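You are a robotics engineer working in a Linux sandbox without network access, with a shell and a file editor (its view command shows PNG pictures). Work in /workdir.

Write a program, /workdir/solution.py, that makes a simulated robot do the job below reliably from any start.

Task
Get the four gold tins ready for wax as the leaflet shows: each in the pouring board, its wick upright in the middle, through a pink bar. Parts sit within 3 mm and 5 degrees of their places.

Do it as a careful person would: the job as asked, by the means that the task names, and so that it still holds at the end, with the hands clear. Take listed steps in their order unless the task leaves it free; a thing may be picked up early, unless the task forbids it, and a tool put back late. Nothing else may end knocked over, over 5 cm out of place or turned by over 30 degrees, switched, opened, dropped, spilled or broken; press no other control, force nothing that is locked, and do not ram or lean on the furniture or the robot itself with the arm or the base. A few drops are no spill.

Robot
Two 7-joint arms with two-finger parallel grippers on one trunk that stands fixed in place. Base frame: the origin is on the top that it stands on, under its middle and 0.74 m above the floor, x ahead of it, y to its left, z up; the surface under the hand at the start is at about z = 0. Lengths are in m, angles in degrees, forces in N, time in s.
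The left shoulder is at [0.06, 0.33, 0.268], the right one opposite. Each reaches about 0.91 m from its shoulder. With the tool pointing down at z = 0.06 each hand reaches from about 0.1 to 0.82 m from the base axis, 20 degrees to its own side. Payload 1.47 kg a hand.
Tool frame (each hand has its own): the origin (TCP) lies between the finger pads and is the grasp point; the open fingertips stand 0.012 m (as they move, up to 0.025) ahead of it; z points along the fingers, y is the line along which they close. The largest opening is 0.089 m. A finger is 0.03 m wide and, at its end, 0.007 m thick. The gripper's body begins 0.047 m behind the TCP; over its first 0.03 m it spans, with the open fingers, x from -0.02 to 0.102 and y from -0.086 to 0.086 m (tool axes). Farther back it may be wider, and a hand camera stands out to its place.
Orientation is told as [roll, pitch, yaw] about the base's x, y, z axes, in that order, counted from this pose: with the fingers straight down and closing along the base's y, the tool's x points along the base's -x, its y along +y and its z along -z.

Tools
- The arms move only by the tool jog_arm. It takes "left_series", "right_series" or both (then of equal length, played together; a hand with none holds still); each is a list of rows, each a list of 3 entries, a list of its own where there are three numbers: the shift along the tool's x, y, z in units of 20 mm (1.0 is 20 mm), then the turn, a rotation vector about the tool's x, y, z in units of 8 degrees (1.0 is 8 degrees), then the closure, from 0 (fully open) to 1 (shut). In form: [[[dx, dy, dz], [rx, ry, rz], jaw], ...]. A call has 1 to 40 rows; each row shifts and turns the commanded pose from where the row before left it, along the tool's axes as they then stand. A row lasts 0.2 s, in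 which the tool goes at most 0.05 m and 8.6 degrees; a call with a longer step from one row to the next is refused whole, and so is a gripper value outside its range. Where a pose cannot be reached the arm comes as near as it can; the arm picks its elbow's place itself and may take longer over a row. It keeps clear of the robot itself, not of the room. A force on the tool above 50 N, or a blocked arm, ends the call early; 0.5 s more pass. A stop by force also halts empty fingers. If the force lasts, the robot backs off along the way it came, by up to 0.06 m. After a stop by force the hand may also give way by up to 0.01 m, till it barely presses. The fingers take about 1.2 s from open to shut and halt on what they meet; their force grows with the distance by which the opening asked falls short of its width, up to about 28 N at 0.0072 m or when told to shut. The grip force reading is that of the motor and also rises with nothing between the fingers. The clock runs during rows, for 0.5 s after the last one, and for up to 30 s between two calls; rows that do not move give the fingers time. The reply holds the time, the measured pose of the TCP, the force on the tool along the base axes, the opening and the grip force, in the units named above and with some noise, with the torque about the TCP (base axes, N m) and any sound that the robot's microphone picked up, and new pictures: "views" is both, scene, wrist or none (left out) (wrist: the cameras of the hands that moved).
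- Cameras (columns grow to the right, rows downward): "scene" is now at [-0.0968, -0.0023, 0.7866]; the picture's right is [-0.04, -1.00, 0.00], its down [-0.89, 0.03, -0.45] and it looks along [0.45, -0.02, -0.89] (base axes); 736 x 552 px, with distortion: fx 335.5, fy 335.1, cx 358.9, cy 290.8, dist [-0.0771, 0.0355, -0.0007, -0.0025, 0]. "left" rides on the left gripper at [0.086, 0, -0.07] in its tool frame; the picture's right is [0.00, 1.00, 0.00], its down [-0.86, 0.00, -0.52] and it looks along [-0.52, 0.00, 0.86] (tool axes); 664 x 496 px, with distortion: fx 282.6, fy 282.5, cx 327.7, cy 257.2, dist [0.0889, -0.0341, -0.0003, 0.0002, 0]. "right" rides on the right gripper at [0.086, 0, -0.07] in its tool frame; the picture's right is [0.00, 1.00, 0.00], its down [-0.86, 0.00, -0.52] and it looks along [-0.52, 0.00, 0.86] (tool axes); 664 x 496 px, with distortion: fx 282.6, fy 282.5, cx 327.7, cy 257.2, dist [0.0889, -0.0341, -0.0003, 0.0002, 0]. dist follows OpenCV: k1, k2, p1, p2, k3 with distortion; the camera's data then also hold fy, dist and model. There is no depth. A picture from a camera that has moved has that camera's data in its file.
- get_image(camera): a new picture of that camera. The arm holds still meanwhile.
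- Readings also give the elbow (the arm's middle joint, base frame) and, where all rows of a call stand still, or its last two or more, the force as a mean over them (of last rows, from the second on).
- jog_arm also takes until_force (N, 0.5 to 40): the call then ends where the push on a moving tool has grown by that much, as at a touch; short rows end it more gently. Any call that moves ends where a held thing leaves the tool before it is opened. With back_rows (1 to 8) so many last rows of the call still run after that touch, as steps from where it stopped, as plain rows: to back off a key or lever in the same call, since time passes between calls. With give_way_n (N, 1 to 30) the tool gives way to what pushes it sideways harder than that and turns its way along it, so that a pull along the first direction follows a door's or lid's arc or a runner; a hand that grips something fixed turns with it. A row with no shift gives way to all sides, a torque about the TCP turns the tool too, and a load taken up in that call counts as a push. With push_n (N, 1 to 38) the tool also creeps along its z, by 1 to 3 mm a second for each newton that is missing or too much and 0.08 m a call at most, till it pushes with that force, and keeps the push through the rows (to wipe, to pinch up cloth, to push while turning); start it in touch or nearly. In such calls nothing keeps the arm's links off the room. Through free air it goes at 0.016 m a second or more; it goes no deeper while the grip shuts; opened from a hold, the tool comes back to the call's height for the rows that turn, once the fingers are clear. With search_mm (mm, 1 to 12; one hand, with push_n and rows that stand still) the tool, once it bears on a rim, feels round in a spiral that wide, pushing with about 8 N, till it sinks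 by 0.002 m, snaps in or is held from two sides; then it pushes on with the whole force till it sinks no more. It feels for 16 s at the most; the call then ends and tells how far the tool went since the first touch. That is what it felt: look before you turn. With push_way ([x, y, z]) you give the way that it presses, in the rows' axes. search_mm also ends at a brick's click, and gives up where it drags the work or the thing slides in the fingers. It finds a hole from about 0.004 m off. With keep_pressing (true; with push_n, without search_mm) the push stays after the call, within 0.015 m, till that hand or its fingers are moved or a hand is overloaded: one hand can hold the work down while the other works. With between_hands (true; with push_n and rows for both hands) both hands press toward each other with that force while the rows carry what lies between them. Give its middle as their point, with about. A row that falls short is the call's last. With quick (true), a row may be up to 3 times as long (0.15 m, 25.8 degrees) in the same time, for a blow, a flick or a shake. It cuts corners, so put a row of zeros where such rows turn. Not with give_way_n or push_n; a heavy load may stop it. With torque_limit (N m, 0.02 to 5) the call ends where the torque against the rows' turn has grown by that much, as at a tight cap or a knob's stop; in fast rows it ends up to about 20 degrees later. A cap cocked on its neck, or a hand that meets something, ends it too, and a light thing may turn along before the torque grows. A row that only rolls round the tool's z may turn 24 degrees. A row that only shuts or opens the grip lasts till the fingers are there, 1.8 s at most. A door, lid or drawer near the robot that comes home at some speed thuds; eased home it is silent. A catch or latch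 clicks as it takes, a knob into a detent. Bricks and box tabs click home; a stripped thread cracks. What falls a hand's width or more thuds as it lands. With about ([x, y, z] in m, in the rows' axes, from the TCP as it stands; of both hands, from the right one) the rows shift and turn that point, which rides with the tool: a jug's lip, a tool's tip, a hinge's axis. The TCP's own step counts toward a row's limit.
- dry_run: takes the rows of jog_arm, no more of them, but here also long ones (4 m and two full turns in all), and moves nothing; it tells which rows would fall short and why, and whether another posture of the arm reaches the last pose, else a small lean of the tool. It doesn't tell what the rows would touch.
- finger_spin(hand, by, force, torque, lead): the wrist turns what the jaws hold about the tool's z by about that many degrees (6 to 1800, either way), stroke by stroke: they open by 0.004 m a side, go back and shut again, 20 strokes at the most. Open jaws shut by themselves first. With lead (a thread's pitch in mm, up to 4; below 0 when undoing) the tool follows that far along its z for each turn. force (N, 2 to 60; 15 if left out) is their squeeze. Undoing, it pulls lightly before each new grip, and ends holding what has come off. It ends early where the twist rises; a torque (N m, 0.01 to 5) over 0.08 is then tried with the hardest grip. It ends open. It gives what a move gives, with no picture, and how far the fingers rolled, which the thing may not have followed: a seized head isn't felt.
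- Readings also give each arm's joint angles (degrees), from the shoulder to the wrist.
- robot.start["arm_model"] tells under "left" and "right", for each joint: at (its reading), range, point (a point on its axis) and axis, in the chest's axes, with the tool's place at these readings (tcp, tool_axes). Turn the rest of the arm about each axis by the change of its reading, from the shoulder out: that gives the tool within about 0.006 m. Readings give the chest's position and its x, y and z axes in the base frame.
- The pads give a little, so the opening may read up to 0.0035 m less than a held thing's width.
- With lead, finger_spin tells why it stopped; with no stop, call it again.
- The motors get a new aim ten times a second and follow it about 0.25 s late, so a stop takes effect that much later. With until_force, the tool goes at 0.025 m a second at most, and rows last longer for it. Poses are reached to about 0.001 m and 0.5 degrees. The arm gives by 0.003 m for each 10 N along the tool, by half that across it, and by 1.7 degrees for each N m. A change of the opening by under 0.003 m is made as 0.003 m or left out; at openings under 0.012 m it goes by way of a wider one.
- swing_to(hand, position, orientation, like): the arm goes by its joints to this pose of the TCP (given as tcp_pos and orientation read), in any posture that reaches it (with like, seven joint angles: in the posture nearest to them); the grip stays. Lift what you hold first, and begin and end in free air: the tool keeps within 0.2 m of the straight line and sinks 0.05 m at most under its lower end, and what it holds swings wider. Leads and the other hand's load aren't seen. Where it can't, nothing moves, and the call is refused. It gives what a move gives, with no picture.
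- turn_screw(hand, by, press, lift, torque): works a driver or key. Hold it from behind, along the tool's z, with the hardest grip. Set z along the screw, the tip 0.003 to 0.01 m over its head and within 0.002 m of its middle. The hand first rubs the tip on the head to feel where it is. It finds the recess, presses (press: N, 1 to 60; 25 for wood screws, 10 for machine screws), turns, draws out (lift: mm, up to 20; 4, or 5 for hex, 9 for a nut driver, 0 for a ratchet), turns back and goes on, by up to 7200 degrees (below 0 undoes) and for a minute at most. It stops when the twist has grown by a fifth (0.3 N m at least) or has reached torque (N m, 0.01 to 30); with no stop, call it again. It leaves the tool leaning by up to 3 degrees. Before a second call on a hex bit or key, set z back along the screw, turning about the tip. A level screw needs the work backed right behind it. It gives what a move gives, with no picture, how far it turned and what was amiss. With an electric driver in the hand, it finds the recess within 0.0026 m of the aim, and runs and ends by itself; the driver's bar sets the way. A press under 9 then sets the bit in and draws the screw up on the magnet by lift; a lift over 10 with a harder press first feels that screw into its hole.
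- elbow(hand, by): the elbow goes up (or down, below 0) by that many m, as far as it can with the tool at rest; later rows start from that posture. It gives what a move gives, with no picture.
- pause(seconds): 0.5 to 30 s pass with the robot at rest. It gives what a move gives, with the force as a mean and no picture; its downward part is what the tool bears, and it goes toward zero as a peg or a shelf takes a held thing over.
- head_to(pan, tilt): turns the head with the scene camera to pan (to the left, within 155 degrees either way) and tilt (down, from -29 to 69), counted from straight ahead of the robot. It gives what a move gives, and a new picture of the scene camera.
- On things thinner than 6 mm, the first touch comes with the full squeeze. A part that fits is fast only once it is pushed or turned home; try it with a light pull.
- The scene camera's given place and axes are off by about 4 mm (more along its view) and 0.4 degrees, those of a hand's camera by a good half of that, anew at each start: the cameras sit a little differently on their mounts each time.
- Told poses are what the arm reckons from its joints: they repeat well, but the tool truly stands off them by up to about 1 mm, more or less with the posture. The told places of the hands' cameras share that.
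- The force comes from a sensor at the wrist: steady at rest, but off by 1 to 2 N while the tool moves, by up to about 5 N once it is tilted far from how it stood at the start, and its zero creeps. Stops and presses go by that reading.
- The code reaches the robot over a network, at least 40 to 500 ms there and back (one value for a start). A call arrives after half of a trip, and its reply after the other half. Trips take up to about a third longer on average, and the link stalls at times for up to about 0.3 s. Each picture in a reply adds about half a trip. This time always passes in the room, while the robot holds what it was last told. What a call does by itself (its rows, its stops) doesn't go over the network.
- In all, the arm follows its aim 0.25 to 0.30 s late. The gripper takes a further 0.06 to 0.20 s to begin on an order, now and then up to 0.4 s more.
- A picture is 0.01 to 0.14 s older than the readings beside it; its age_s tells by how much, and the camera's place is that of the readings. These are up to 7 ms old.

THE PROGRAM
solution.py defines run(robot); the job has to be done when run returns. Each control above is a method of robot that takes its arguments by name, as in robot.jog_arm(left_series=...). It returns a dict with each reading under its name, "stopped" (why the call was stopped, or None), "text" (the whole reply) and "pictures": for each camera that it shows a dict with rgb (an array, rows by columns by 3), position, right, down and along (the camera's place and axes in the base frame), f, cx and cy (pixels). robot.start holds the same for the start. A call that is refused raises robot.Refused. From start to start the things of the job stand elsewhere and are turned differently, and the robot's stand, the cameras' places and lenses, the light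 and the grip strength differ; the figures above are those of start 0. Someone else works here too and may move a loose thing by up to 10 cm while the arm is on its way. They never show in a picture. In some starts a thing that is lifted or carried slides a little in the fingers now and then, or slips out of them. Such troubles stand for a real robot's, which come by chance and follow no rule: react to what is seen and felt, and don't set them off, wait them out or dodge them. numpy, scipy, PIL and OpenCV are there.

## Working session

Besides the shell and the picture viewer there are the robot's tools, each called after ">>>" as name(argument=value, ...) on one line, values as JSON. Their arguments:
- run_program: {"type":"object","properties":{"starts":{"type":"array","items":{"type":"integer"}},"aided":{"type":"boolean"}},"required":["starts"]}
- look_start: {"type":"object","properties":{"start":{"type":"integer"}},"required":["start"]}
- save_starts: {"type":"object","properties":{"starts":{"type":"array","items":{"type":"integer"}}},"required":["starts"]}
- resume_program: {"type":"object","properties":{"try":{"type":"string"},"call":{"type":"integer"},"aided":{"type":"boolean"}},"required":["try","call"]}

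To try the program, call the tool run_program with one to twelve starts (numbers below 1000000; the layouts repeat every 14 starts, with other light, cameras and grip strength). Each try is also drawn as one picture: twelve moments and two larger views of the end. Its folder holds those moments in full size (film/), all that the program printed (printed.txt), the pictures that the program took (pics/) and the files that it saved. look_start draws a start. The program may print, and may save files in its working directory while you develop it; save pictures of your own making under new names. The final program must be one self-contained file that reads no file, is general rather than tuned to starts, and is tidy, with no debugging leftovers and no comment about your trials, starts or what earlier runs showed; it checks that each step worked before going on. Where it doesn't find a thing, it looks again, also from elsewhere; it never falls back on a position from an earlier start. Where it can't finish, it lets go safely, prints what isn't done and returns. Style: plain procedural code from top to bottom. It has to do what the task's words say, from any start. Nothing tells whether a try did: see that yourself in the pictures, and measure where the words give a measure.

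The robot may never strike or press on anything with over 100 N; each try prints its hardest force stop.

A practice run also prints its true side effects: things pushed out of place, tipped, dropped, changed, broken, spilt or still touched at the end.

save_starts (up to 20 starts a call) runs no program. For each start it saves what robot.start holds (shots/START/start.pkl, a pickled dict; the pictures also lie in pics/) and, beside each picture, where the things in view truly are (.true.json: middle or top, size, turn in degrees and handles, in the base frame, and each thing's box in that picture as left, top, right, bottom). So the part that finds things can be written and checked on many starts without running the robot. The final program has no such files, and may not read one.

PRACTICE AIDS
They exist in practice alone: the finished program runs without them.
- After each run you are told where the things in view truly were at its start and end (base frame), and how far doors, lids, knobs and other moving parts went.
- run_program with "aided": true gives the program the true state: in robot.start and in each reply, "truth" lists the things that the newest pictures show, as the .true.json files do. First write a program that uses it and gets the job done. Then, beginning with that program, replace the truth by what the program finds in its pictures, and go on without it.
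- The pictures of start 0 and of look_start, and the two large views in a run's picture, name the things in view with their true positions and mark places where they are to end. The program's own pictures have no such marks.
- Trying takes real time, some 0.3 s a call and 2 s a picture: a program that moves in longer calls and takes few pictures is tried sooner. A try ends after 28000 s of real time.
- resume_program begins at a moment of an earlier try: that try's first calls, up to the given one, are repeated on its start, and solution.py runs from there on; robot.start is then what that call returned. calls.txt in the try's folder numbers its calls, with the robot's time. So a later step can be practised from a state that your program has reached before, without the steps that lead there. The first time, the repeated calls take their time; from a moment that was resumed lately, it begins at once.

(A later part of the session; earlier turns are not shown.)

View /workdir/runs/020_start53/film.png

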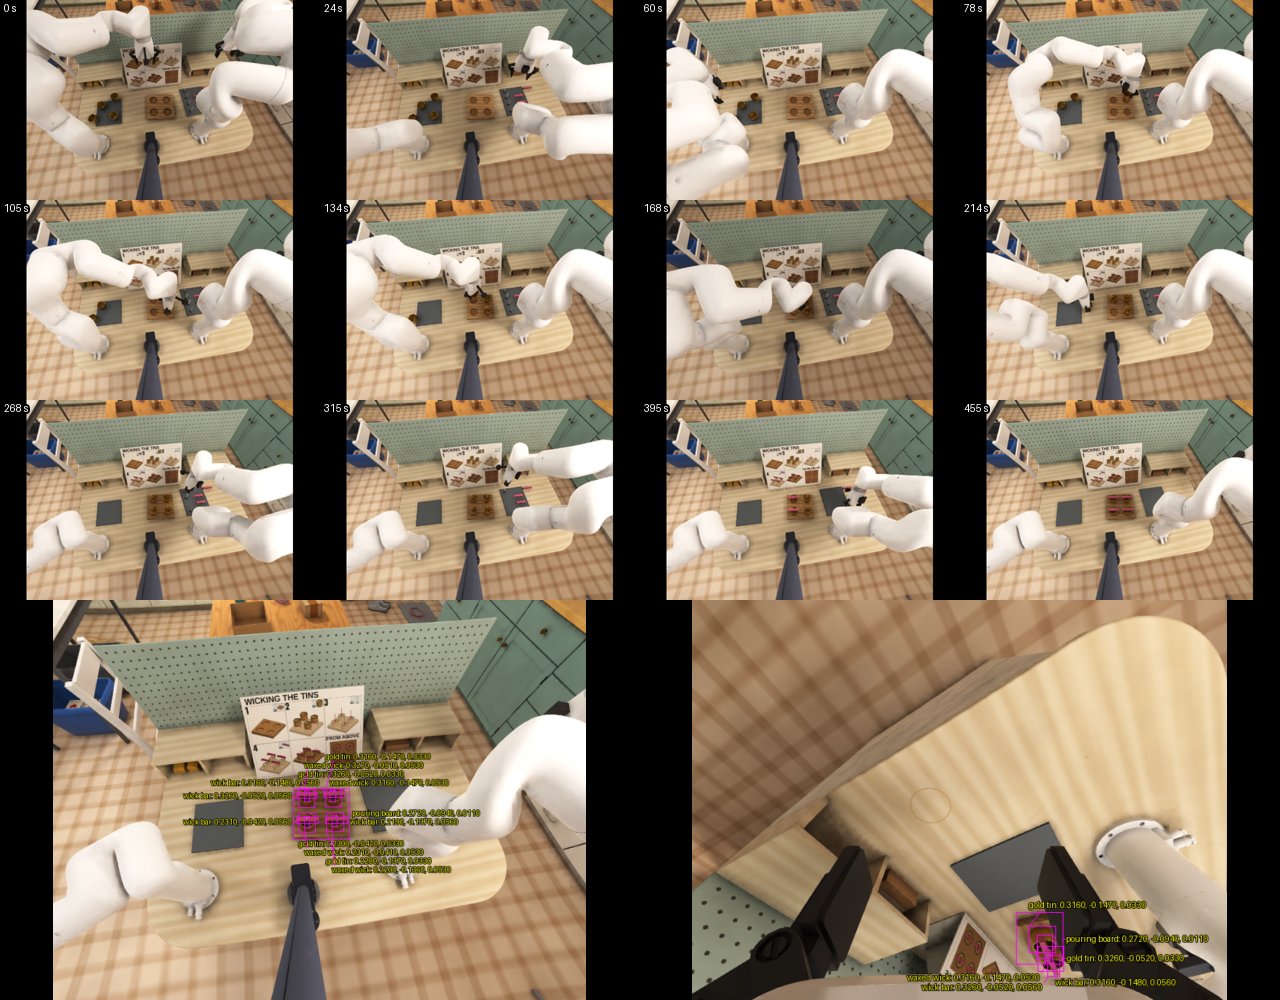

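>>> run_program(starts=[59,60,61,62,63,64,65,66,67,68,69,70], aided=true)

```text
start 59: the program ran to its end; ended at 479 s after 310 calls; force stops 0; side effects: none; picture: runs/021_start59/film.png
truly, at the start (base frame, m): pouring board middle [0.324, -0.087, 0.011], turned -78.0 degrees; gold tin middle [0.247, 0.403, 0.027], turned -137.0 degrees; waxed wick middle [0.253, -0.253, 0.043], turned -92.0 degrees; wick bar middle [0.196, -0.385, 0.008], turned 87.0 degrees; gold tin middle [0.38, 0.346, 0.027], turned -148.0 degrees; waxed wick middle [0.309, -0.256, 0.043], turned -92.0 degrees; wick bar middle [0.312, -0.33, 0.014], turned -85.0 degrees; gold tin middle [0.271, 0.309, 0.027], turned 121.0 degrees; waxed wick middle [0.365, -0.258, 0.043], turned -92.0 degrees; wick bar middle [0.361, -0.355, 0.014], turned -92.0 degrees; gold tin middle [0.361, 0.241, 0.027], turned -177.0 degrees; waxed wick middle [0.421, -0.261, 0.043], turned -92.0 degrees; wick bar middle [0.449, -0.35, 0.011], turned -7.0 degrees; wick leaflet middle [0.614, -0.04, 0.133], turned -90.0 degrees; wick board middle [0.335, -0.319, 0.003], turned -92.0 degrees; kraft card bundle middle [0.65, -0.41, 0.017], turned -88.0 degrees
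truly, at the end (base frame, m): pouring board middle [0.324, -0.087, 0.011], turned -78.0 degrees; gold tin middle [0.268, -0.05, 0.033], turned 143.0 degrees; waxed wick middle [0.381, -0.125, 0.053], turned -49.0 degrees; wick bar middle [0.286, -0.145, 0.056], turned 101.0 degrees; gold tin middle [0.361, -0.029, 0.033], turned 164.0 degrees; waxed wick middle [0.361, -0.03, 0.053], turned -51.0 degrees; wick bar middle [0.362, -0.03, 0.056], turned -78.0 degrees; gold tin middle [0.287, -0.145, 0.033], turned 56.0 degrees; waxed wick middle [0.268, -0.049, 0.053], turned -53.0 degrees; wick bar middle [0.268, -0.051, 0.056], turned -79.0 degrees; gold tin middle [0.381, -0.125, 0.033], turned 136.0 degrees; waxed wick middle [0.287, -0.144, 0.053], turned -65.0 degrees; wick bar middle [0.381, -0.125, 0.056], turned -78.0 degrees
 237   stop right stopped in row 5 (right hand): the held thing left the tool [-94.3, -96.0, -15.9] [-0.3, 0.0, 0.0]
 237 bring wick False [-94.3, -96.0, 42.1] 0.0
 258 SEARCH 11 -> 12 pics 38 40 wick None at [254.5, -252.7, 42.9] tilt 0.2 err [-0.5, 0.3, -0.1] truetilt 0
 305 SET ASIDE wick None [300.0, -510.0, 0.0]
 338 SEARCH 11 -> 12 pics 52 54 wick None at [276.6, -530.9, 37.3] tilt 0.4 err [0.6, 1.1, 0.3] truetilt 0
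 478 END pics 76 min elbow 0.4129 cpu 38
 478 END off [('tin', [(1.3), (0.8), (0.8), (1.3)]), ('wick', [(0.6), (1.2), (0.9), (0.6)]), ('bar', [(0.8), (1.5), (0.8), (1.5)])]

start 60: the program ran to its end; ended at 439 s after 278 calls; force stops 0; side effects: none; picture: runs/021_start60/film.png
truly, at the start (base frame, m): pouring board middle [0.335, -0.106, 0.011], turned -89.0 degrees; gold tin middle [0.261, 0.353, 0.027], turned 95.0 degrees; waxed wick middle [0.246, -0.303, 0.043], turned -90.0 degrees; wick bar middle [0.211, -0.437, 0.011], turned -171.0 degrees; gold tin middle [0.408, 0.35, 0.027], turned -28.0 degrees; waxed wick middle [0.302, -0.303, 0.043], turned -90.0 degrees; wick bar middle [0.302, -0.4, 0.014], turned -90.0 degrees; gold tin middle [0.28, 0.245, 0.027], turned 100.0 degrees; waxed wick middle [0.358, -0.303, 0.043], turned -90.0 degrees; wick bar middle [0.358, -0.4, 0.014], turned -90.0 degrees; gold tin middle [0.382, 0.243, 0.027], turned -86.0 degrees; waxed wick middle [0.414, -0.303, 0.043], turned -90.0 degrees; wick bar middle [0.444, -0.39, 0.011], turned 164.0 degrees; wick leaflet middle [0.576, -0.082, 0.133], turned -92.0 degrees; wick board middle [0.33, -0.365, 0.003], turned -90.0 degrees; kraft card bundle middle [0.65, -0.46, 0.017], turned -88.0 degrees
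truly, at the end (base frame, m): pouring board middle [0.335, -0.106, 0.011], turned -89.0 degrees; gold tin middle [0.287, -0.059, 0.033], turned 44.0 degrees; waxed wick middle [0.288, -0.155, 0.053], turned -59.0 degrees; wick bar middle [0.289, -0.155, 0.056], turned -89.0 degrees; gold tin middle [0.382, -0.058, 0.033], turned -87.0 degrees; waxed wick middle [0.286, -0.059, 0.053], turned -53.0 degrees; wick bar middle [0.286, -0.059, 0.056], turned -89.0 degrees; gold tin middle [0.289, -0.155, 0.033], turned 59.0 degrees; waxed wick middle [0.382, -0.058, 0.053], turned -46.0 degrees; wick bar middle [0.383, -0.058, 0.056], turned -89.0 degrees; gold tin middle [0.384, -0.153, 0.033], turned -132.0 degrees; waxed wick middle [0.384, -0.153, 0.053], turned -59.0 degrees; wick bar middle [0.384, -0.152, 0.056], turned 91.0 degrees
 166   stop left stopped in row 16 (left hand): the held thing left the tool [-11.2, 171.6, -47.2] [0.2, 0.1, 0.1]
 166 bring tin False [-11.2, 171.6, 10.8] 0.0459
 185 SEARCH 11 -> 12 pics 27 29 tin None at [253.4, 129.0, 23.9] tilt 2.5 err [0.4, -0.0, 2.9] truetilt 0
 370 MOVE right bar [443.1, -389.7, 13.1] tilt 5 -> 2 cost 18 w 71 lean 38/36
 438 END pics 68 min elbow 0.227 cpu 32
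 438 END off [('tin', [(0.7), (0.7), (0.5), (1.4)]), ('wick', [(0.9), (0.7), (0.7), (0.7)]), ('bar', [(1.0), (0.5), (1.4), (1.4)])]

start 61: the program ran to its end; ended at 407 s after 247 calls; force stops 0; side effects: none; picture: runs/021_start61/film.png
truly, at the start (base frame, m): pouring board middle [0.32, -0.091, 0.011], turned -93.0 degrees; gold tin middle [0.272, 0.394, 0.027], turned 136.0 degrees; waxed wick middle [0.256, -0.255, 0.043], turned -87.0 degrees; wick bar middle [0.233, -0.322, 0.011], turned 131.0 degrees; gold tin middle [0.386, 0.421, 0.026], turned 83.0 degrees; waxed wick middle [0.312, -0.252, 0.043], turned -87.0 degrees; wick bar middle [0.316, -0.349, 0.014], turned -87.0 degrees; gold tin middle [0.291, 0.239, 0.027], turned -172.0 degrees; waxed wick middle [0.368, -0.25, 0.043], turned -87.0 degrees; wick bar middle [0.372, -0.346, 0.014], turned -87.0 degrees; gold tin middle [0.399, 0.251, 0.027], turned -146.0 degrees; waxed wick middle [0.423, -0.247, 0.043], turned -87.0 degrees; wick bar middle [0.442, -0.404, 0.011], turned -26.0 degrees; wick leaflet middle [0.599, -0.097, 0.133], turned -89.0 degrees; wick board middle [0.342, -0.313, 0.003], turned -87.0 degrees; kraft card bundle middle [0.65, -0.41, 0.017], turned -88.0 degrees
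truly, at the end (base frame, m): pouring board middle [0.32, -0.091, 0.011], turned -93.0 degrees; gold tin middle [0.371, -0.046, 0.033], turned 67.0 degrees; waxed wick middle [0.367, -0.141, 0.053], turned -73.0 degrees; wick bar middle [0.372, -0.046, 0.056], turned 87.0 degrees; gold tin middle [0.275, -0.041, 0.033], turned 4.0 degrees; waxed wick middle [0.371, -0.047, 0.053], turned -59.0 degrees; wick bar middle [0.275, -0.041, 0.056], turned -93.0 degrees; gold tin middle [0.367, -0.141, 0.033], turned 155.0 degrees; waxed wick middle [0.275, -0.041, 0.053], turned -55.0 degrees; wick bar middle [0.367, -0.141, 0.056], turned -93.0 degrees; gold tin middle [0.271, -0.136, 0.033], turned 166.0 degrees; waxed wick middle [0.271, -0.136, 0.053], turned -39.0 degrees; wick bar middle [0.27, -0.137, 0.056], turned 87.0 degrees
 407 END pics 60 min elbow 0.4701 cpu 31
 407 END off [('tin', [(0.5), (0.6), (1.8), (1.6)]), ('wick', [(1.4), (0.8), (1.9), (1.7)]), ('bar', [(1.5), (0.7), (1.8), (0.9)])]

start 62: the program ran to its end; ended at 395 s after 264 calls; force stops 0; side effects: none; picture: runs/021_start62/film.png
truly, at the start (base frame, m): pouring board middle [0.335, -0.08, 0.011], turned -87.0 degrees; gold tin middle [0.274, 0.41, 0.027], turned 145.0 degrees; waxed wick middle [0.246, -0.253, 0.043], turned -90.0 degrees; wick bar middle [0.205, -0.386, 0.011], turned -163.0 degrees; gold tin middle [0.406, 0.396, 0.027], turned 126.0 degrees; waxed wick middle [0.302, -0.253, 0.043], turned -90.0 degrees; wick bar middle [0.295, -0.322, 0.014], turned -67.0 degrees; gold tin middle [0.266, 0.307, 0.027], turned -106.0 degrees; waxed wick middle [0.358, -0.253, 0.043], turned -90.0 degrees; wick bar middle [0.358, -0.35, 0.014],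 turned -90.0 degrees; gold tin middle [0.388, 0.266, 0.027], turned 138.0 degrees; waxed wick middle [0.414, -0.253, 0.043], turned -90.0 degrees; wick bar middle [0.369, -0.48, 0.008], turned -42.0 degrees; wick leaflet middle [0.596, -0.035, 0.133], turned -90.0 degrees; wick board middle [0.33, -0.315, 0.003], turned -90.0 degrees; kraft card bundle middle [0.65, -0.41, 0.017], turned -88.0 degrees
truly, at the end (base frame, m): pouring board middle [0.335, -0.08, 0.011], turned -87.0 degrees; gold tin middle [0.285, -0.034, 0.033], turned 63.0 degrees; waxed wick middle [0.29, -0.13, 0.053], turned -72.0 degrees; wick bar middle [0.385, -0.124, 0.056], turned -86.0 degrees; gold tin middle [0.381, -0.028, 0.033], turned 68.0 degrees; waxed wick middle [0.284, -0.034, 0.053], turned -63.0 degrees; wick bar middle [0.381, -0.028, 0.056], turned -87.0 degrees; gold tin middle [0.291, -0.13, 0.033], turned -150.0 degrees; waxed wick middle [0.38, -0.028, 0.053], turned -48.0 degrees; wick bar middle [0.285, -0.034, 0.056], turned -87.0 degrees; gold tin middle [0.385, -0.124, 0.033], turned 95.0 degrees; waxed wick middle [0.384, -0.124, 0.053], turned -71.0 degrees; wick bar middle [0.29, -0.129, 0.056], turned -87.0 degrees
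  58 take tin False 0.078 pic 10
  74 SEARCH 11 -> 12 pics 12 14 tin None at [337.5, 300.3, 27.2] tilt 1.2 err [-0.5, 0.3, 0.2] truetilt 0
 395 END pics 66 min elbow 0.234 cpu 31
 395 END off [('tin', [(1.6), (0.8), (1.4), (1.4)]), ('wick', [(1.6), (1.0), (2.1), (0.8)]), ('bar', [(1.6), (0.9), (1.5), (1.6)])]

start 63: the program ran to its end; ended at 401 s after 248 calls; force stops 0; side effects: none; picture: runs/021_start63/film.png
truly, at the start (base frame, m): pouring board middle [0.284, -0.101, 0.011], turned -71.0 degrees; gold tin middle [0.181, 0.37, 0.026], turned 33.0 degrees; waxed wick middle [0.196, -0.303, 0.043], turned -90.0 degrees; wick bar middle [0.18, -0.371, 0.011], turned -10.0 degrees; gold tin middle [0.364, 0.369, 0.027], turned 7.0 degrees; waxed wick middle [0.252, -0.303, 0.043], turned -90.0 degrees; gold tin middle [0.254, 0.242, 0.027], turned -77.0 degrees; waxed wick middle [0.308, -0.303, 0.043], turned -90.0 degrees; wick bar middle [0.308, -0.4, 0.014], turned -90.0 degrees; gold tin middle [0.355, 0.28, 0.027], turned 94.0 degrees; waxed wick middle [0.364, -0.303, 0.043], turned -90.0 degrees; wick bar middle [0.414, -0.419, 0.011], turned 33.0 degrees; wick leaflet middle [0.561, -0.07, 0.133], turned -90.0 degrees; kraft card bundle middle [0.6, -0.46, 0.017], turned -88.0 degrees; wick board middle [0.28, -0.365, 0.003], turned -90.0 degrees
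truly, at the end (base frame, m): pouring board middle [0.284, -0.101, 0.011], turned -71.0 degrees; gold tin middle [0.224, -0.072, 0.033], turned -84.0 degrees; waxed wick middle [0.255, -0.162, 0.053], turned -59.0 degrees; wick bar middle [0.313, -0.042, 0.056], turned 109.0 degrees; gold tin middle [0.313, -0.041, 0.033], turned -52.0 degrees; waxed wick middle [0.346, -0.13, 0.053], turned -56.0 degrees; wick bar middle [0.223, -0.072, 0.056], turned -71.0 degrees; gold tin middle [0.346, -0.13, 0.033], turned -103.0 degrees; waxed wick middle [0.314, -0.042, 0.053], turned -47.0 degrees; wick bar middle [0.346, -0.131, 0.056], turned -71.0 degrees; gold tin middle [0.255, -0.162, 0.033], turned 43.0 degrees; waxed wick middle [0.224, -0.071, 0.053], turned -37.0 degrees; wick bar middle [0.254, -0.162, 0.056], turned 110.0 degrees; wick board middle [0.28, -0.365, 0.003], turned -90.0 degrees
 285 MOVE right bar [180.0, -370.5, 10.4] tilt 5 -> 0 cost 19 w 17 lean 30/35
 401 END pics 61 min elbow 0.3441 cpu 30
 401 END off [('tin', [(1.3), (1.3), (0.7), (0.3)]), ('wick', [(2.5), (1.6), (0.9), (0.6)]), ('bar', [(2.3), (0.4), (1.1), (0.9)])]

start 64: the program ran to its end; ended at 517 s after 326 calls; force stops 0; side effects: none; picture: runs/021_start64/film.png
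truly, at the start (base frame, m): pouring board middle [0.341, -0.097, 0.011], turned -83.0 degrees; gold tin middle [0.261, 0.402, 0.027], turned -59.0 degrees; waxed wick middle [0.246, -0.253, 0.043], turned -90.0 degrees; wick bar middle [0.169, -0.295, 0.008], turned -71.0 degrees; gold tin middle [0.376, 0.369, 0.027], turned -90.0 degrees; waxed wick middle [0.302, -0.253, 0.043], turned -90.0 degrees; wick bar middle [0.302, -0.35, 0.014], turned -90.0 degrees; gold tin middle [0.269, 0.254, 0.027], turned 113.0 degrees; waxed wick middle [0.358, -0.253, 0.043], turned -90.0 degrees; wick bar middle [0.365, -0.304, 0.014], turned -164.0 degrees; gold tin middle [0.383, 0.266, 0.027], turned -133.0 degrees; waxed wick middle [0.414, -0.253, 0.043], turned -90.0 degrees; wick bar middle [0.449, -0.327, 0.011], turned -54.0 degrees; wick leaflet middle [0.6, -0.063, 0.133], turned -90.0 degrees; wick board middle [0.33, -0.315, 0.003], turned -90.0 degrees; kraft card bundle middle [0.65, -0.41, 0.017], turned -88.0 degrees
truly, at the end (base frame, m): pouring board middle [0.342, -0.097, 0.011], turned -83.0 degrees; gold tin middle [0.289, -0.055, 0.033], turned -127.0 degrees; waxed wick middle [0.301, -0.151, 0.053], turned -68.0 degrees; wick bar middle [0.395, -0.137, 0.056], turned -83.0 degrees; gold tin middle [0.383, -0.043, 0.033], turned -142.0 degrees; waxed wick middle [0.288, -0.056, 0.053], turned -60.0 degrees; wick bar middle [0.29, -0.056, 0.056], turned -83.0 degrees; gold tin middle [0.395, -0.138, 0.033], turned 75.0 degrees; waxed wick middle [0.384, -0.043, 0.053], turned -45.0 degrees; wick bar middle [0.302, -0.15, 0.056], turned 97.0 degrees; gold tin middle [0.3, -0.15, 0.033], turned 173.0 degrees; waxed wick middle [0.395, -0.138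, 0.053], turned -70.0 degrees; wick bar middle [0.385, -0.043, 0.056], turned 96.0 degrees
 297   stop right stopped in row 11 (right hand): the held thing left the tool [-12.6, -174.5, -12.0] [0.3, -0.3, 0.7]
 297 bring bar False [-12.6, -174.5, 46.0] 0.064
 317 SEARCH 11 -> 12 pics 48 50 bar None at [375.9, -240.8, 14.3] tilt 92.3 err [0.9, -0.8, -0.7] truetilt 90 dyaw -0.6
 317 MOVE right bar [375.9, -240.8, 14.3] tilt 92 -> None cost 59 w 14 lean 2/4
 360 SEARCH 11 -> 12 pics 55 57 bar None at [320.1, -531.0, 8.2] tilt 92.5 err [0.1, -1.0, -0.8] truetilt 90 dyaw 0.4
 441 MOVE right bar [320.1, -531.0, 8.2] tilt 93 -> None cost 24 w 71 lean 30/48
 482 SEARCH 11 -> 12 pics 74 76 bar None at [318.0, -530.4, 7.8] tilt 2.5 err [0.0, -1.4, -0.2] truetilt 0 dyaw 0.3
 517 END pics 81 min elbow 0.2429 cpu 44
 517 END off [('tin', [(0.9), (0.5), (0.9), (0.5)]), ('wick', [(0.7), (1.1), (1.1), (1.1)]), ('bar', [(1.3), (1.7), (1.9), (1.9)])]

start 65: the program ran to its end; ended at 365 s after 245 calls; force stops 0; side effects: none; picture: runs/021_start65/film.png
truly, at the start (base frame, m): pouring board middle [0.326, -0.084, 0.011], turned -93.0 degrees; gold tin middle [0.263, 0.412, 0.027], turned -148.0 degrees; waxed wick middle [0.246, -0.253, 0.043], turned -90.0 degrees; wick bar middle [0.195, -0.299, 0.008], turned -76.0 degrees; gold tin middle [0.428, 0.348, 0.026], turned -81.0 degrees; waxed wick middle [0.302, -0.253, 0.043], turned -90.0 degrees; wick bar middle [0.302, -0.35, 0.014], turned -90.0 degrees; gold tin middle [0.268, 0.232, 0.026], turned -161.0 degrees; waxed wick middle [0.358, -0.253, 0.043], turned -90.0 degrees; wick bar middle [0.358, -0.35, 0.014], turned -90.0 degrees; gold tin middle [0.399, 0.245, 0.027], turned -3.0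 degrees; waxed wick middle [0.414, -0.253, 0.043], turned -90.0 degrees; wick bar middle [0.437, -0.437, 0.011], turned 88.0 degrees; wick leaflet middle [0.598, -0.072, 0.133], turned -84.0 degrees; wick board middle [0.33, -0.315, 0.003], turned -90.0 degrees; kraft card bundle middle [0.65, -0.41, 0.017], turned -88.0 degrees
truly, at the end (base frame, m): pouring board middle [0.327, -0.084, 0.011], turned -93.0 degrees; gold tin middle [0.282, -0.033, 0.033], turned 134.0 degrees; waxed wick middle [0.373, -0.134, 0.053], turned -79.0 degrees; wick bar middle [0.377, -0.038, 0.056], turned -93.0 degrees; gold tin middle [0.376, -0.038, 0.033], turned -125.0 degrees; waxed wick middle [0.376, -0.038, 0.053], turned -56.0 degrees; wick bar middle [0.283, -0.033, 0.056], turned -93.0 degrees; gold tin middle [0.373, -0.133, 0.033], turned -177.0 degrees; waxed wick middle [0.282, -0.033, 0.053], turned -58.0 degrees; wick bar middle [0.373, -0.134, 0.056], turned -93.0 degrees; gold tin middle [0.277, -0.13, 0.033], turned -51.0 degrees; waxed wick middle [0.277, -0.13, 0.053], turned -66.0 degrees; wick bar middle [0.277, -0.129, 0.056], turned 87.0 degrees
 365 END pics 60 min elbow 0.272 cpu 30
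 365 END off [('tin', [(1.7), (0.6), (1.7), (0.8)]), ('wick', [(1.7), (0.8), (1.0), (1.0)]), ('bar', [(0.9), (1.4), (0.9), (0.7)])]

start 66: the program ran to its end; ended at 449 s after 286 calls; force stops 0; side effects: none; picture: runs/021_start66/film.png
truly, at the start (base frame, m): pouring board middle [0.34, -0.154, 0.011], turned -112.0 degrees; gold tin middle [0.254, 0.322, 0.026], turned 35.0 degrees; waxed wick middle [0.253, -0.354, 0.043], turned -95.0 degrees; wick bar middle [0.212, -0.417, 0.011], turned -22.0 degrees; gold tin middle [0.374, 0.273, 0.027], turned -88.0 degrees; waxed wick middle [0.309, -0.358, 0.043], turned -95.0 degrees; wick bar middle [0.301, -0.455, 0.014], turned -95.0 degrees; gold tin middle [0.259, 0.226, 0.027], turned 58.0 degrees; waxed wick middle [0.364, -0.363, 0.043], turned -95.0 degrees; wick bar middle [0.356, -0.46, 0.014], turned -95.0 degrees; gold tin middle [0.432, 0.168, 0.026], turned 49.0 degrees; waxed wick middle [0.42, -0.368, 0.043], turned -95.0 degrees; wick bar middle [0.428, -0.47, 0.011], turned -35.0 degrees; wick leaflet middle [0.595, -0.157, 0.133], turned -92.0 degrees; wick board middle [0.331, -0.423, 0.003], turned -95.0 degrees; tin board middle [0.33, 0.228, 0.003], turned -88.0 degrees
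truly, at the end (base frame, m): pouring board middle [0.34, -0.154, 0.011], turned -112.0 degrees; gold tin middle [0.313, -0.09, 0.033], turned -30.0 degrees; waxed wick middle [0.366, -0.215, 0.053], turned -69.0 degrees; wick bar middle [0.403, -0.128, 0.056], turned -112.0 degrees; gold tin middle [0.278, -0.18, 0.033], turned -144.0 degrees; waxed wick middle [0.402, -0.127, 0.053], turned -55.0 degrees; wick bar middle [0.313, -0.091, 0.056], turned -111.0 degrees; gold tin middle [0.403, -0.127, 0.033], turned 37.0 degrees; waxed wick middle [0.313, -0.09, 0.053], turned -47.0 degrees; wick bar middle [0.366, -0.215, 0.056], turned -111.0 degrees; gold tin middle [0.367, -0.215, 0.033], turned 7.0 degrees; waxed wick middle [0.277, -0.18, 0.053], turned -76.0 degrees; wick bar middle [0.276, -0.18, 0.056], turned 68.0 degrees; wick board middle [0.331, -0.422, 0.003], turned -95.0 degrees
  86 SET ASIDE tin None [360.0, 70.0, 0.0]
 112 SEARCH 11 -> 12 pics 16 18 tin None at [362.0, 70.7, 21.2] tilt 0.4 err [-0.0, 0.7, 0.2] truetilt 0
 334 MOVE right bar [212.3, -417.1, 11.9] tilt 5 -> 0 cost 18 w 71 lean 38/38
 449 END pics 70 min elbow 0.29 cpu 32
 449 END off [('tin', [(0.7), (1.7), (1.3), (0.9)]), ('wick', [(0.6), (1.7), (1.7), (1.2)]), ('bar', [(1.1), (0.7), (1.6), (1.9)])]

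start 67: the program ran to its end; ended at 421 s after 264 calls; force stops 0; side effects: none; picture: runs/021_start67/film.png
truly, at the start (base frame, m): pouring board middle [0.272, -0.094, 0.011], turned -96.0 degrees; gold tin middle [0.234, 0.372, 0.026], turned 115.0 degrees; waxed wick middle [0.204, -0.303, 0.043], turned -88.0 degrees; gold tin middle [0.326, 0.319, 0.027], turned -90.0 degrees; waxed wick middle [0.26, -0.301, 0.043], turned -88.0 degrees; wick bar middle [0.263, -0.398, 0.014], turned -88.0 degrees; gold tin middle [0.234, 0.231, 0.027], turned -90.0 degrees; waxed wick middle [0.316, -0.3, 0.043], turned -88.0 degrees; wick bar middle [0.319, -0.397, 0.014], turned -88.0 degrees; gold tin middle [0.385, 0.227, 0.026], turned 124.0 degrees; waxed wick middle [0.372, -0.298, 0.043], turned -88.0 degrees; wick bar middle [0.384, -0.493, 0.008], turned -90.0 degrees; kraft card bundle middle [0.6, -0.46, 0.017], turned -88.0 degrees; wick leaflet middle [0.552, -0.082, 0.133], turned -89.0 degrees; wick board middle [0.29, -0.362, 0.003], turned -88.0 degrees
truly, at the end (base frame, m): pouring board middle [0.272, -0.095, 0.011], turned -96.0 degrees; gold tin middle [0.231, -0.041, 0.033], turned 36.0 degrees; waxed wick middle [0.316, -0.147, 0.053], turned -71.0 degrees; wick bar middle [0.315, -0.146, 0.056], turned -96.0 degrees; gold tin middle [0.325, -0.051, 0.033], turned -156.0 degrees; waxed wick middle [0.325, -0.051, 0.053], turned -48.0 degrees; wick bar middle [0.325, -0.052, 0.056], turned -96.0 degrees; gold tin middle [0.316, -0.147, 0.033], turned -123.0 degrees; waxed wick middle [0.23, -0.042, 0.053], turned -30.0 degrees; wick bar middle [0.23, -0.042, 0.056], turned -97.0 degrees; gold tin middle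 [0.219, -0.136, 0.033], turned 59.0 degrees; waxed wick middle [0.219, -0.135, 0.053], turned -50.0 degrees; wick bar middle [0.219, -0.136, 0.056], turned 84.0 degrees
 173 inspect tin 1 False known at [229.6, -41.0, 35.7] tilt 5.5 err [-0.4, 0.0, -0.3] truetilt 6 pic 26
 421 END pics 65 min elbow 0.274 cpu 33
 421 END off [('tin', [(1.4), (2.0), (1.6), (1.7)]), ('wick', [(1.5), (0.8), (1.7), (2.7)]), ('bar', [(0.5), (0.7), (1.9), (1.7)])]

start 68: the program ran to its end; ended at 493 s after 295 calls; force stops 0; side effects: none; picture: runs/021_start68/film.png
truly, at the start (base frame, m): pouring board middle [0.339, -0.09, 0.011], turned -88.0 degrees; gold tin middle [0.282, 0.396, 0.027], turned -86.0 degrees; waxed wick middle [0.246, -0.253, 0.043], turned -90.0 degrees; wick bar middle [0.166, -0.307, 0.008], turned 141.0 degrees; gold tin middle [0.374, 0.402, 0.027], turned -86.0 degrees; waxed wick middle [0.302, -0.253, 0.043], turned -90.0 degrees; wick bar middle [0.302, -0.35, 0.014], turned -90.0 degrees; gold tin middle [0.288, 0.308, 0.027], turned -86.0 degrees; waxed wick middle [0.358, -0.253, 0.043], turned -90.0 degrees; wick bar middle [0.35, -0.328, 0.014], turned -84.0 degrees; gold tin middle [0.402, 0.263, 0.026], turned -77.0 degrees; waxed wick middle [0.414, -0.253, 0.043], turned -90.0 degrees; wick bar middle [0.472, -0.414, 0.009], turned -147.0 degrees; wick leaflet middle [0.603, -0.025, 0.133], turned -91.0 degrees; wick board middle [0.33, -0.315, 0.003], turned -90.0 degrees; kraft card bundle middle [0.65, -0.41, 0.017], turned -88.0 degrees
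truly, at the end (base frame, m): pouring board middle [0.339, -0.09, 0.011], turned -88.0 degrees; gold tin middle [0.385, -0.041, 0.033], turned -148.0 degrees; waxed wick middle [0.293, -0.139, 0.053], turned -74.0 degrees; wick bar middle [0.388, -0.136, 0.056], turned -88.0 degrees; gold tin middle [0.29, -0.043, 0.033], turned -156.0 degrees; waxed wick middle [0.29, -0.043, 0.053], turned -65.0 degrees; wick bar middle [0.291, -0.043, 0.056], turned -88.0 degrees; gold tin middle [0.292, -0.139, 0.033], turned -153.0 degrees; waxed wick middle [0.385, -0.041, 0.053], turned -51.0 degrees; wick bar middle [0.386, -0.04, 0.056], turned -88.0 degrees; gold tin middle [0.388, -0.136, 0.033], turned -120.0 degrees; waxed wick middle [0.388, -0.136, 0.053], turned -74.0 degrees; wick bar middle [0.293, -0.139, 0.056], turned -88.0 degrees
  91 take tin False 0.078 pic 14
 109 SEARCH 11 -> 12 pics 16 18 tin None at [349.7, 337.3, 27.3] tilt 1.4 err [-0.3, -0.7, 0.3] truetilt 0
 370 MOVE right bar [165.6, -307.2, 6.1] tilt 2 -> 2 cost 24 w 14 lean 30/30
 398 MOVE right bar [473.4, -414.5, 6.4] tilt 89 -> None cost 52 w 71 lean 1/1
 439 SEARCH 11 -> 12 pics 66 68 bar None at [319.9, -349.7, 13.6] tilt 88.1 err [0.9, -0.7, -1.4] truetilt 90 dyaw 0.4
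 439 MOVE right bar [319.9, -349.7, 13.6] tilt 88 -> 3 cost 20 w 71 lean 60/28
 492 END pics 74 min elbow 0.2841 cpu 38
 492 END off [('tin', [(0.7), (0.9), (0.7), (0.9)]), ('wick', [(0.9), (1.0), (0.9), (0.9)]), ('bar', [(0.8), (1.8), (0.7), (0.7)])]

start 69: the program ran to its end; ended at 387 s after 255 calls; force stops 0; side effects: none; picture: runs/021_start69/film.png
truly, at the start (base frame, m): pouring board middle [0.284, -0.123, 0.011], turned -104.0 degrees; gold tin middle [0.185, 0.379, 0.026], turned 67.0 degrees; waxed wick middle [0.196, -0.303, 0.043], turned -90.0 degrees; gold tin middle [0.318, 0.353, 0.027], turned 163.0 degrees; waxed wick middle [0.252, -0.303, 0.043], turned -90.0 degrees; gold tin middle [0.226, 0.244, 0.027], turned -78.0 degrees; waxed wick middle [0.308, -0.303, 0.043], turned -90.0 degrees; wick bar middle [0.308, -0.4, 0.014], turned -90.0 degrees; gold tin middle [0.374, 0.267, 0.026], turned 9.0 degrees; waxed wick middle [0.364, -0.303, 0.043], turned -90.0 degrees; wick bar middle [0.414, -0.361, 0.011], turned 14.0 degrees; wick leaflet middle [0.529, -0.114, 0.133], turned -89.0 degrees; kraft card bundle middle [0.6, -0.46, 0.017], turned -88.0 degrees; wick board middle [0.28, -0.365, 0.003], turned -90.0 degrees
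truly, at the end (base frame, m): pouring board middle [0.284, -0.123, 0.011], turned -104.0 degrees; gold tin middle [0.25, -0.064, 0.033], turned -112.0 degrees; waxed wick middle [0.227, -0.156, 0.053], turned -65.0 degrees; wick bar middle [0.227, -0.156, 0.056], turned -106.0 degrees; gold tin middle [0.343, -0.088, 0.033], turned 100.0 degrees; waxed wick middle [0.25, -0.064, 0.053], turned -45.0 degrees; wick bar middle [0.32, -0.182, 0.056], turned -105.0 degrees; gold tin middle [0.32, -0.181, 0.033], turned -119.0 degrees; waxed wick middle [0.343, -0.088, 0.053], turned -49.0 degrees; wick bar middle [0.251, -0.065, 0.056], turned -105.0 degrees; gold tin middle [0.227, -0.157, 0.033], turned -47.0 degrees; waxed wick middle [0.32, -0.181, 0.053], turned -61.0 degrees; wick bar middle [0.343, -0.087, 0.056], turned 75.0 degrees; wick board middle [0.28, -0.365, 0.003], turned -90.0 degrees
 280 MOVE right bar [413.6, -360.7, 10.2] tilt 5 -> 0 cost 18 w 17 lean 0/5
 387 END pics 61 min elbow 0.279 cpu 29
 387 END off [('tin', [(0.8), (0.6), (1.7), (1.6)]), ('wick', [(0.9), (0.8), (1.8), (2.1)]), ('bar', [(1.7), (1.5), (1.7), (2.1)])]

start 70: the program ran to its end; ended at 439 s after 289 calls; force stops 0; side effects: none; picture: runs/021_start70/film.png
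truly, at the start (base frame, m): pouring board middle [0.284, -0.129, 0.011], turned -96.0 degrees; gold tin middle [0.239, 0.311, 0.027], turned 89.0 degrees; waxed wick middle [0.196, -0.303, 0.043], turned -90.0 degrees; wick bar middle [0.171, -0.434, 0.011], turned 4.0 degrees; gold tin middle [0.353, 0.343, 0.027], turned -50.0 degrees; waxed wick middle [0.252, -0.303, 0.043], turned -90.0 degrees; wick bar middle [0.252, -0.4, 0.014], turned -90.0 degrees; gold tin middle [0.234, 0.231, 0.027], turned -90.0 degrees; waxed wick middle [0.308, -0.303, 0.043], turned -90.0 degrees; wick bar middle [0.308, -0.4, 0.014], turned -90.0 degrees; gold tin middle [0.381, 0.221, 0.026], turned -100.0 degrees; waxed wick middle [0.364, -0.303, 0.043], turned -90.0 degrees; wick bar middle [0.405, -0.368, 0.011], turned -154.0 degrees; wick leaflet middle [0.526, -0.082, 0.133], turned -93.0 degrees
truly, at the end (base frame, m): pouring board middle [0.284, -0.129, 0.011], turned -96.0 degrees; gold tin middle [0.337, -0.086, 0.033], turned 39.0 degrees; waxed wick middle [0.232, -0.172, 0.053], turned -69.0 degrees; wick bar middle [0.233, -0.172, 0.056], turned 84.0 degrees; gold tin middle [0.242, -0.075, 0.033], turned -132.0 degrees; waxed wick middle [0.242, -0.077, 0.053], turned -35.0 degrees; wick bar middle [0.327, -0.182, 0.056], turned -96.0 degrees; gold tin middle [0.232, -0.171, 0.033], turned -112.0 degrees; waxed wick middle [0.338, -0.087, 0.053], turned -61.0 degrees; wick bar middle [0.243, -0.077, 0.056], turned -97.0 degrees; gold tin middle [0.327, -0.182, 0.033], turned -163.0 degrees; waxed wick middle [0.327, -0.182, 0.053], turned -73.0 degrees; wick bar middle [0.337, -0.086, 0.056], turned -96.0 degrees; wick board middle [0.28, -0.365, 0.003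], turned -90.0 degrees
  66 take tin False 0.078 pic 10
  79 SEARCH 11 -> 12 pics 12 14 tin None at [406.3, 146.0, 20.3] tilt 0.4 err [0.3, -1.0, -0.7] truetilt 0
 236 inspect wick 0 False known at [335.5, -85.9, 51.4] tilt 8.4 err [-0.5, -0.9, -2.6] truetilt 9 pic 38
 326 MOVE right bar [403.4, -369.1, 11.6] tilt 5 -> 0 cost 16 w 17 lean 1/5
 401 MOVE right bar [170.6, -434.6, 11.6] tilt 5 -> 3 cost 17 w 71 lean 30/31
 439 END pics 72 min elbow 0.4029 cpu 35
 439 END off [('tin', [(0.4), (1.3), (0.4), (1.0)]), ('wick', [(1.4), (1.2), (0.7), (1.1)]), ('bar', [(0.5), (1.8), (0.5), (1.9)])]
```

```bash
cd /workdir; awk '$1>=280 && $1<=340' runs/021_start59/log.txt | cut -c1-190; echo; awk '$1>=60 && $1<=95' runs/021_start66/log.txt | cut -c1-190; cat /tmp/v.py
```

```text
 283   pic 44 right inspect
 283   board True at [323.9, -86.9, 10.4] tilt 0.1 err [-0.1, 0.1, -0.6] truetilt 0 dyaw -0.4
 283   refit wick True [0.78 0.85] seen 1.00 strain 0.4 at [380.2, -126.3, 53.1] tilt 1.0 err [-0.8, -0.3, 0.1] truetilt 0
 283   threaded 2 True
 283   in_place wick 2 True [-1.0, 0.7, 1.3] tilt 0.9 twist 89.9
 283 inspect wick 2 True known at [380.2, -126.3, 53.1] tilt 1.0 err [-0.8, -0.3, 0.1] truetilt 0 pic 44
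 283 plan right wick [420.7, -260.9, 6.7] -> 3 cost 0.6 put 0.6 w 0.003/0.022 tilt 1/0 twist 79/77 cpu 0.8
 283 MOVE right wick [420.3, -260.7, 43.2] tilt 1 -> 3 cost 1 w 3 lean 1/0
 286   pic 45 right take
 286   refit wick True [0.57 0.93] seen 1.00 strain 0.1 at [421.0, -259.8, 43.0] tilt 0.6 err [-0.0, 1.2, 0.0] truetilt 0
 286 plan right wick [421.2, -260.1, 6.5] -> 3 cost 0.6 put 0.6 w 0.003/0.022 tilt 0/1 twist 79/78 cpu 0.8
 291   pic 46 right take
 291   refit wick True [0.77 0.89] seen 1.00 strain 0.2 at [420.7, -259.7, 42.7] tilt 0.7 err [-0.3, 1.3, -0.3] truetilt 0
 293 take wick True 0.0029 pic 46
 296   pic 47 right aim_again
 296   hold moved [-0.9, -0.7, -0.7] [ 0.8 -1.3  0.1] at [285.1, -142.9, 110.9] tilt 1.9 err [-7.9, 9.1, 17.9] truetilt 8
 296   board True at [323.5, -86.7, 10.5] tilt 0.1 err [-0.5, 0.3, -0.5] truetilt 0 dyaw -0.3
 300   stop right stopped in row 9 (right hand): the force on the tool changed by as much as was asked; the commanded pose now l [-0.0, 0.3, 30.1] [-0.2, 0.0, 0.1]
 302   pic 48 right aim_again
 302   hold moved [-0.9, 0.4, -0.5] [-0.4 -1.5 -0.2] at [284.7, -143.3, 110.8] tilt 1.5 err [-9.3, 14.7, 16.8] truetilt 16
 302   board True at [323.9, -86.8, 10.6] tilt 0.1 err [-0.1, 0.2, -0.4] truetilt 0 dyaw -0.4
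 304   stop right stopped in row 3 (right hand): the force on the tool changed by as much as was asked; the commanded pose now l [0.7, 0.1, 57.0] [-0.3, 0.3, 0.4]
 305 SET ASIDE wick None [300.0, -510.0, 0.0]
 311   pic 49 right aim_again
 311   hold moved [0.0, 0.0, 0.0] [ 0. -0.  0.] at [299.0, -510.8, 56.9] tilt 0.3 err [12.0, 14.2, 16.9] truetilt 18
 313   stop right stopped in row 3 (right hand): the force on the tool changed by as much as was asked; the commanded pose now l [-0.5, -0.3, 20.7] [0.1, 0.0, 0.0]
 315   pic 50 right aim_again
 315   hold moved [0.0, 0.0, 0.0] [-0.  0. -0.] at [299.4, -510.6, 56.9] tilt 0.2 err [12.4, 13.4, 16.9] truetilt 18
 317   stop right stopped in row 3 (right hand): the force on the tool changed by as much as was asked; the commanded pose now l [0.1, -0.4, 20.5] [-0.2, 0.1, -0.1]
 317 bring wick True [0.1, -0.4, 17.5] 0.0029
 324   pic 51 right review
 324   board True at [323.7, -86.9, 10.9] tilt 0.0 err [-0.3, 0.1, -0.1] truetilt 0 dyaw -0.4
 324   refit wick True [0.95 0.85] seen 0.85 strain 0.1 at [359.9, -29.8, 52.6] tilt 1.1 err [-1.1, 0.2, -0.4] truetilt 0
 324   threaded 0 True
 324   in_place wick 0 True [0.7, 0.8, 0.2] tilt 1.1 twist -74.9
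 324   refit wick True [0.75 0.91] seen 1.00 strain 0.1 at [266.4, -49.8, 53.4] tilt 0.9 err [-0.6, -0.8, 0.4] truetilt 0
 324   threaded 1 True
 324   in_place wick 1 True [0.8, 0.6, 1.0] tilt 0.9 twist -59.5
 324   refit wick True [0.91 0.86] seen 1.00 strain 0.3 at [379.3, -125.6, 53.9] tilt 0.9 err [-1.7, 0.4, 0.9] truetilt 0
 324   threaded 2 True
 324   in_place wick 2 True [-0.9, 0.9, 1.6] tilt 0.9 twist 89.7
 324   refit tin True [0.82] seen 1.00 strain 0.3 at [287.0, -144.6, 33.7] tilt 0.0 err [-1.0, 0.4, 0.7] truetilt 0
 324   in_place tin 3 True [-1.1, -0.4, 0.9] tilt 0.0 twist 15.0
 330   pic 52 right <genexpr>
 334   pic 53 right <genexpr>
 338   pic 54 right <genexpr>
 338   found wick [0.75 0.9 ] score 1.26 seen 1.00 at [276.6, -530.9, 37.3] tilt 0.4 err [0.6, 1.1, 0.3] truetilt 0
 338   in_place wick 3 False [-377.5, 87.4, -15.1] tilt 0.4 twist 78.4
 338 look_over [300.0, -510.2, 0.0] 12 ['board', 'wick mat', 'tin mat']
 338 SEARCH 11 -> 12 pics 52 54 wick None at [276.6, -530.9, 37.3] tilt 0.4 err [0.6, 1.1, 0.3] truetilt 0
 338 plan right wick [276.4, -531.0, 0.8] -> 3 cost 0.6 put 0.6 w 0.003/0.022 tilt 0/0 twist 118/122 cpu 0.7
 338 MOVE right wick [276.6, -530.9, 37.3] tilt 0 -> 3 cost 1 w 3 lean 0/0

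  60   pic 10 left take
  60   refit tin True [0.98] seen 1.00 strain 0.5 at [432.2, 167.5, 26.7] tilt 12.6 err [0.2, -0.5, 0.7] truetilt 13
  60 plan left tin [427.7, 167.3, 6.2] -> 2 cost 2.4 put 1.4 w 0.056/0.078 tilt 9/9 twist 251/267 cpu 0.6
  65   pic 11 left take
  65   refit tin True [0.9] seen 1.00 strain 0.2 at [432.3, 168.9, 26.4] tilt 13.0 err [0.3, 0.9, 0.4] truetilt 13
  68 take tin True 0.056 pic 11
  74   pic 12 left aim_again
  74   hold moved [-0.2, -0.1, -0.3] [ 0.  -4.8  0.4] at [366.9, -217.1, 90.2] tilt 4.9 err [-1.1, -1.1, 0.2] truetilt 0
  74   board True at [339.8, -153.7, 10.4] tilt 0.1 err [-0.2, 0.3, -0.6] truetilt 0 dyaw 0.1
  78   stop left stopped in row 13 (left hand): the force on the tool changed by as much as was asked; the commanded pose now l [0.6, 0.1, 11.1] [0.1, 0.4, 0.1]
  80   pic 13 left aim_again
  80   hold moved [-0.0, 0.0, -0.0] [-0.2  2.  -0.1] at [366.3, -216.6, 90.3] tilt 2.1 err [-0.7, -0.6, -0.7] truetilt 7
  80   board True at [340.0, -153.2, 10.4] tilt 0.1 err [-0.0, 0.8, -0.6] truetilt 0 dyaw 0.1
  85   stop left stopped in row 13 (left hand): the force on the tool changed by as much as was asked; the commanded pose now l [0.4, 0.1, 11.0] [-0.4, 0.2, 0.2]
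  86 SET ASIDE tin None [360.0, 70.0, 0.0]
  91   pic 14 left aim_again
  91   hold moved [-0.1, -0.1, 0.1] [0.2 0.8 0.7] at [359.9, 70.6, 40.2] tilt 0.9 err [-1.1, -0.4, 0.2] truetilt 5
  94   stop left stopped in row 5 (left hand): the force on the tool changed by as much as was asked; the commanded pose now li [0.5, 0.5, 4.7] [0.3, 0.2, -0.2]
  94 bring tin True [0.5, 0.5, 1.7] 0.056
exec(open('/workdir/dev/lib.py').read())
run=sys.argv[1]; ims=[]
for n in map(int,sys.argv[2:]):
    v=pic(run,n); im=v['pic']['rgb'].copy(); ims.append(im)
sheet(ims,W=2000)
```

```bash
cd /workdir; cat dev/lib.py; cat /tmp/t8.py
```

```text
import pickle,glob,sys,time,json
for _f in ('p1_motion','p0_parts','p2_vision','p2b_find','p3_plan','p4_task'): exec(compile(open('/workdir/dev/%s.py'%_f).read(),_f,'exec'))
np.set_printoptions(precision=2,suppress=True,linewidth=200)
NAMES={'gold tin':'tin','waxed wick':'wick','wick bar':'bar','pouring board':'board'}
state['mount']={c:CAMERA_MOUNT for c in HANDS}
def load(f):
    d=pickle.load(open(f,'rb')); state.update(d.get('state',{})); state['reply']=d['read']; v=view_of(d['cam'],d['pic']); v['truth']=d['truth']; v['file']=f; v['read']=d['read']
    v['pic']=d['pic']
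    return v
def pic(run,n): return load(glob.glob('/workdir/runs/%s/%03d_*.pkl'%(run,n))[0])
def truths(v,kind): return [t for t in v['truth'] if NAMES.get(t['name'])==kind]
def tpose(t):
    R=spin(t['yaw'])
    if t['tilt']>60: R=R@turn([np.radians(t['tilt']),0,0])
    return frame(np.array(t['centre'])-R@[0,0,t['size'][2]/2],R)
def overlay(v,items,zoom=3,box=None,reach=2,gamma=0.7):
    """items: (pose,shapes)"""
    E=[]
    for pose,shapes in items:
        for feature,solids in shapes:
            e=find_edges(v,pose,solids,feature,reach); E.append((project(v,place(pose,e[:,:3])),e))
    if box is None: allp=np.vstack([p for p,_ in E]); box=np.r_[allp.min(0)-12,allp.max(0)+12]
    x0,y0,x1,y1=np.clip(np.array(box).astype(int),0,[v['rgb'].shape[1],v['rgb'].shape[0]]*2)
    if x1<=x0 or y1<=y0: return np.zeros((20,20,3),np.uint8)
    im=(255*(v['rgb'][y0:y1,x0:x1]/255)**gamma).astype(np.uint8)
    im=cv2.resize(im,None,fx=zoom,fy=zoom,interpolation=cv2.INTER_CUBIC)
    z=lambda p:tuple(((p-[x0,y0]+0.5)*zoom-0.5).round().astype(int).tolist())
    for p,e in E:
        for a,r in zip(p,e):
            cv2.circle(im,z(a),1,(0,255,255) if r[8] else (0,0,255),-1)
            if r[7]>0.3: cv2.circle(im,z(r[5:7]),1,(255,0,0),-1)
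    return im
def sheet(ims,f='/tmp/a.png',W=1900,cell=None):
    if cell: ims=[cv2.resize(i,None,fx=cell/max(i.shape[:2]),fy=cell/max(i.shape[:2]),interpolation=cv2.INTER_AREA) for i in ims]
    rows=[[]];x=0
    for i in ims:
        if x+i.shape[1]>W and rows[-1]: rows.append([]);x=0
        rows[-1].append(i);x+=i.shape[1]+4
    H=sum(max(i.shape[0] for i in r)+4 for r in rows); out=np.zeros((H,max(sum(i.shape[1]+4 for i in r) for r in rows),3),np.uint8); y=0
    for r in rows:
        x=0
        for i in r: out[y:y+i.shape[0],x:x+i.shape[1]]=i[::-1,::-1]; x+=i.shape[1]+4
        y+=max(i.shape[0] for i in r)+4
    cv2.imwrite(f,out[:,:,::-1])
def crop(v,kind,pose,size=230,pad=12,draw=True):
    p=project(v,place(pose,np.vstack(SOLIDS[kind]))); c=(p.min(0)+p.max(0))/2; h=max(np.ptp(p,axis=0).max()/2+pad,20)
    return overlay(v,[(pose,shapes_of(kind,pose,[v]))]*draw,zoom=size/(2*h),box=np.r_[c-h,c+h],gamma=.8)
exec(open('/workdir/dev/lib.py').read())
R={k:[] for k in KINDS}
for f in [f for p in ('014','015','016','017','019') for f in sorted(glob.glob('/workdir/runs/%s_*/*_aim_again.pkl'%p))]:
    v=load(f); g=state['grip']; k=g['kind']; tool=v['tool']; T=truths(v,k)
    if not T: continue
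    err=lambda:min(np.linalg.norm(middle_of(k,tool@g['held'])-t['centre']) for t in T)*1000
    F=fit; out=[]
    def fit(*a,**k): r=F(*a,**k); out.append(r); return r
    e0=err(); t=time.time(); check_hold(v,g); fit=F
    row=[e0,err(),out[0]['match'],max(r['match'] for r in out),time.time()-t]; R[k].append(row)
    if max(row[:2])>2.6 or row[3]>row[2]+.1: print(f[14:-14],k,np.array(row))
for k in KINDS: print(k,len(R[k]),'\n',np.percentile(R[k],[0,10,50,90,100],axis=0))
```

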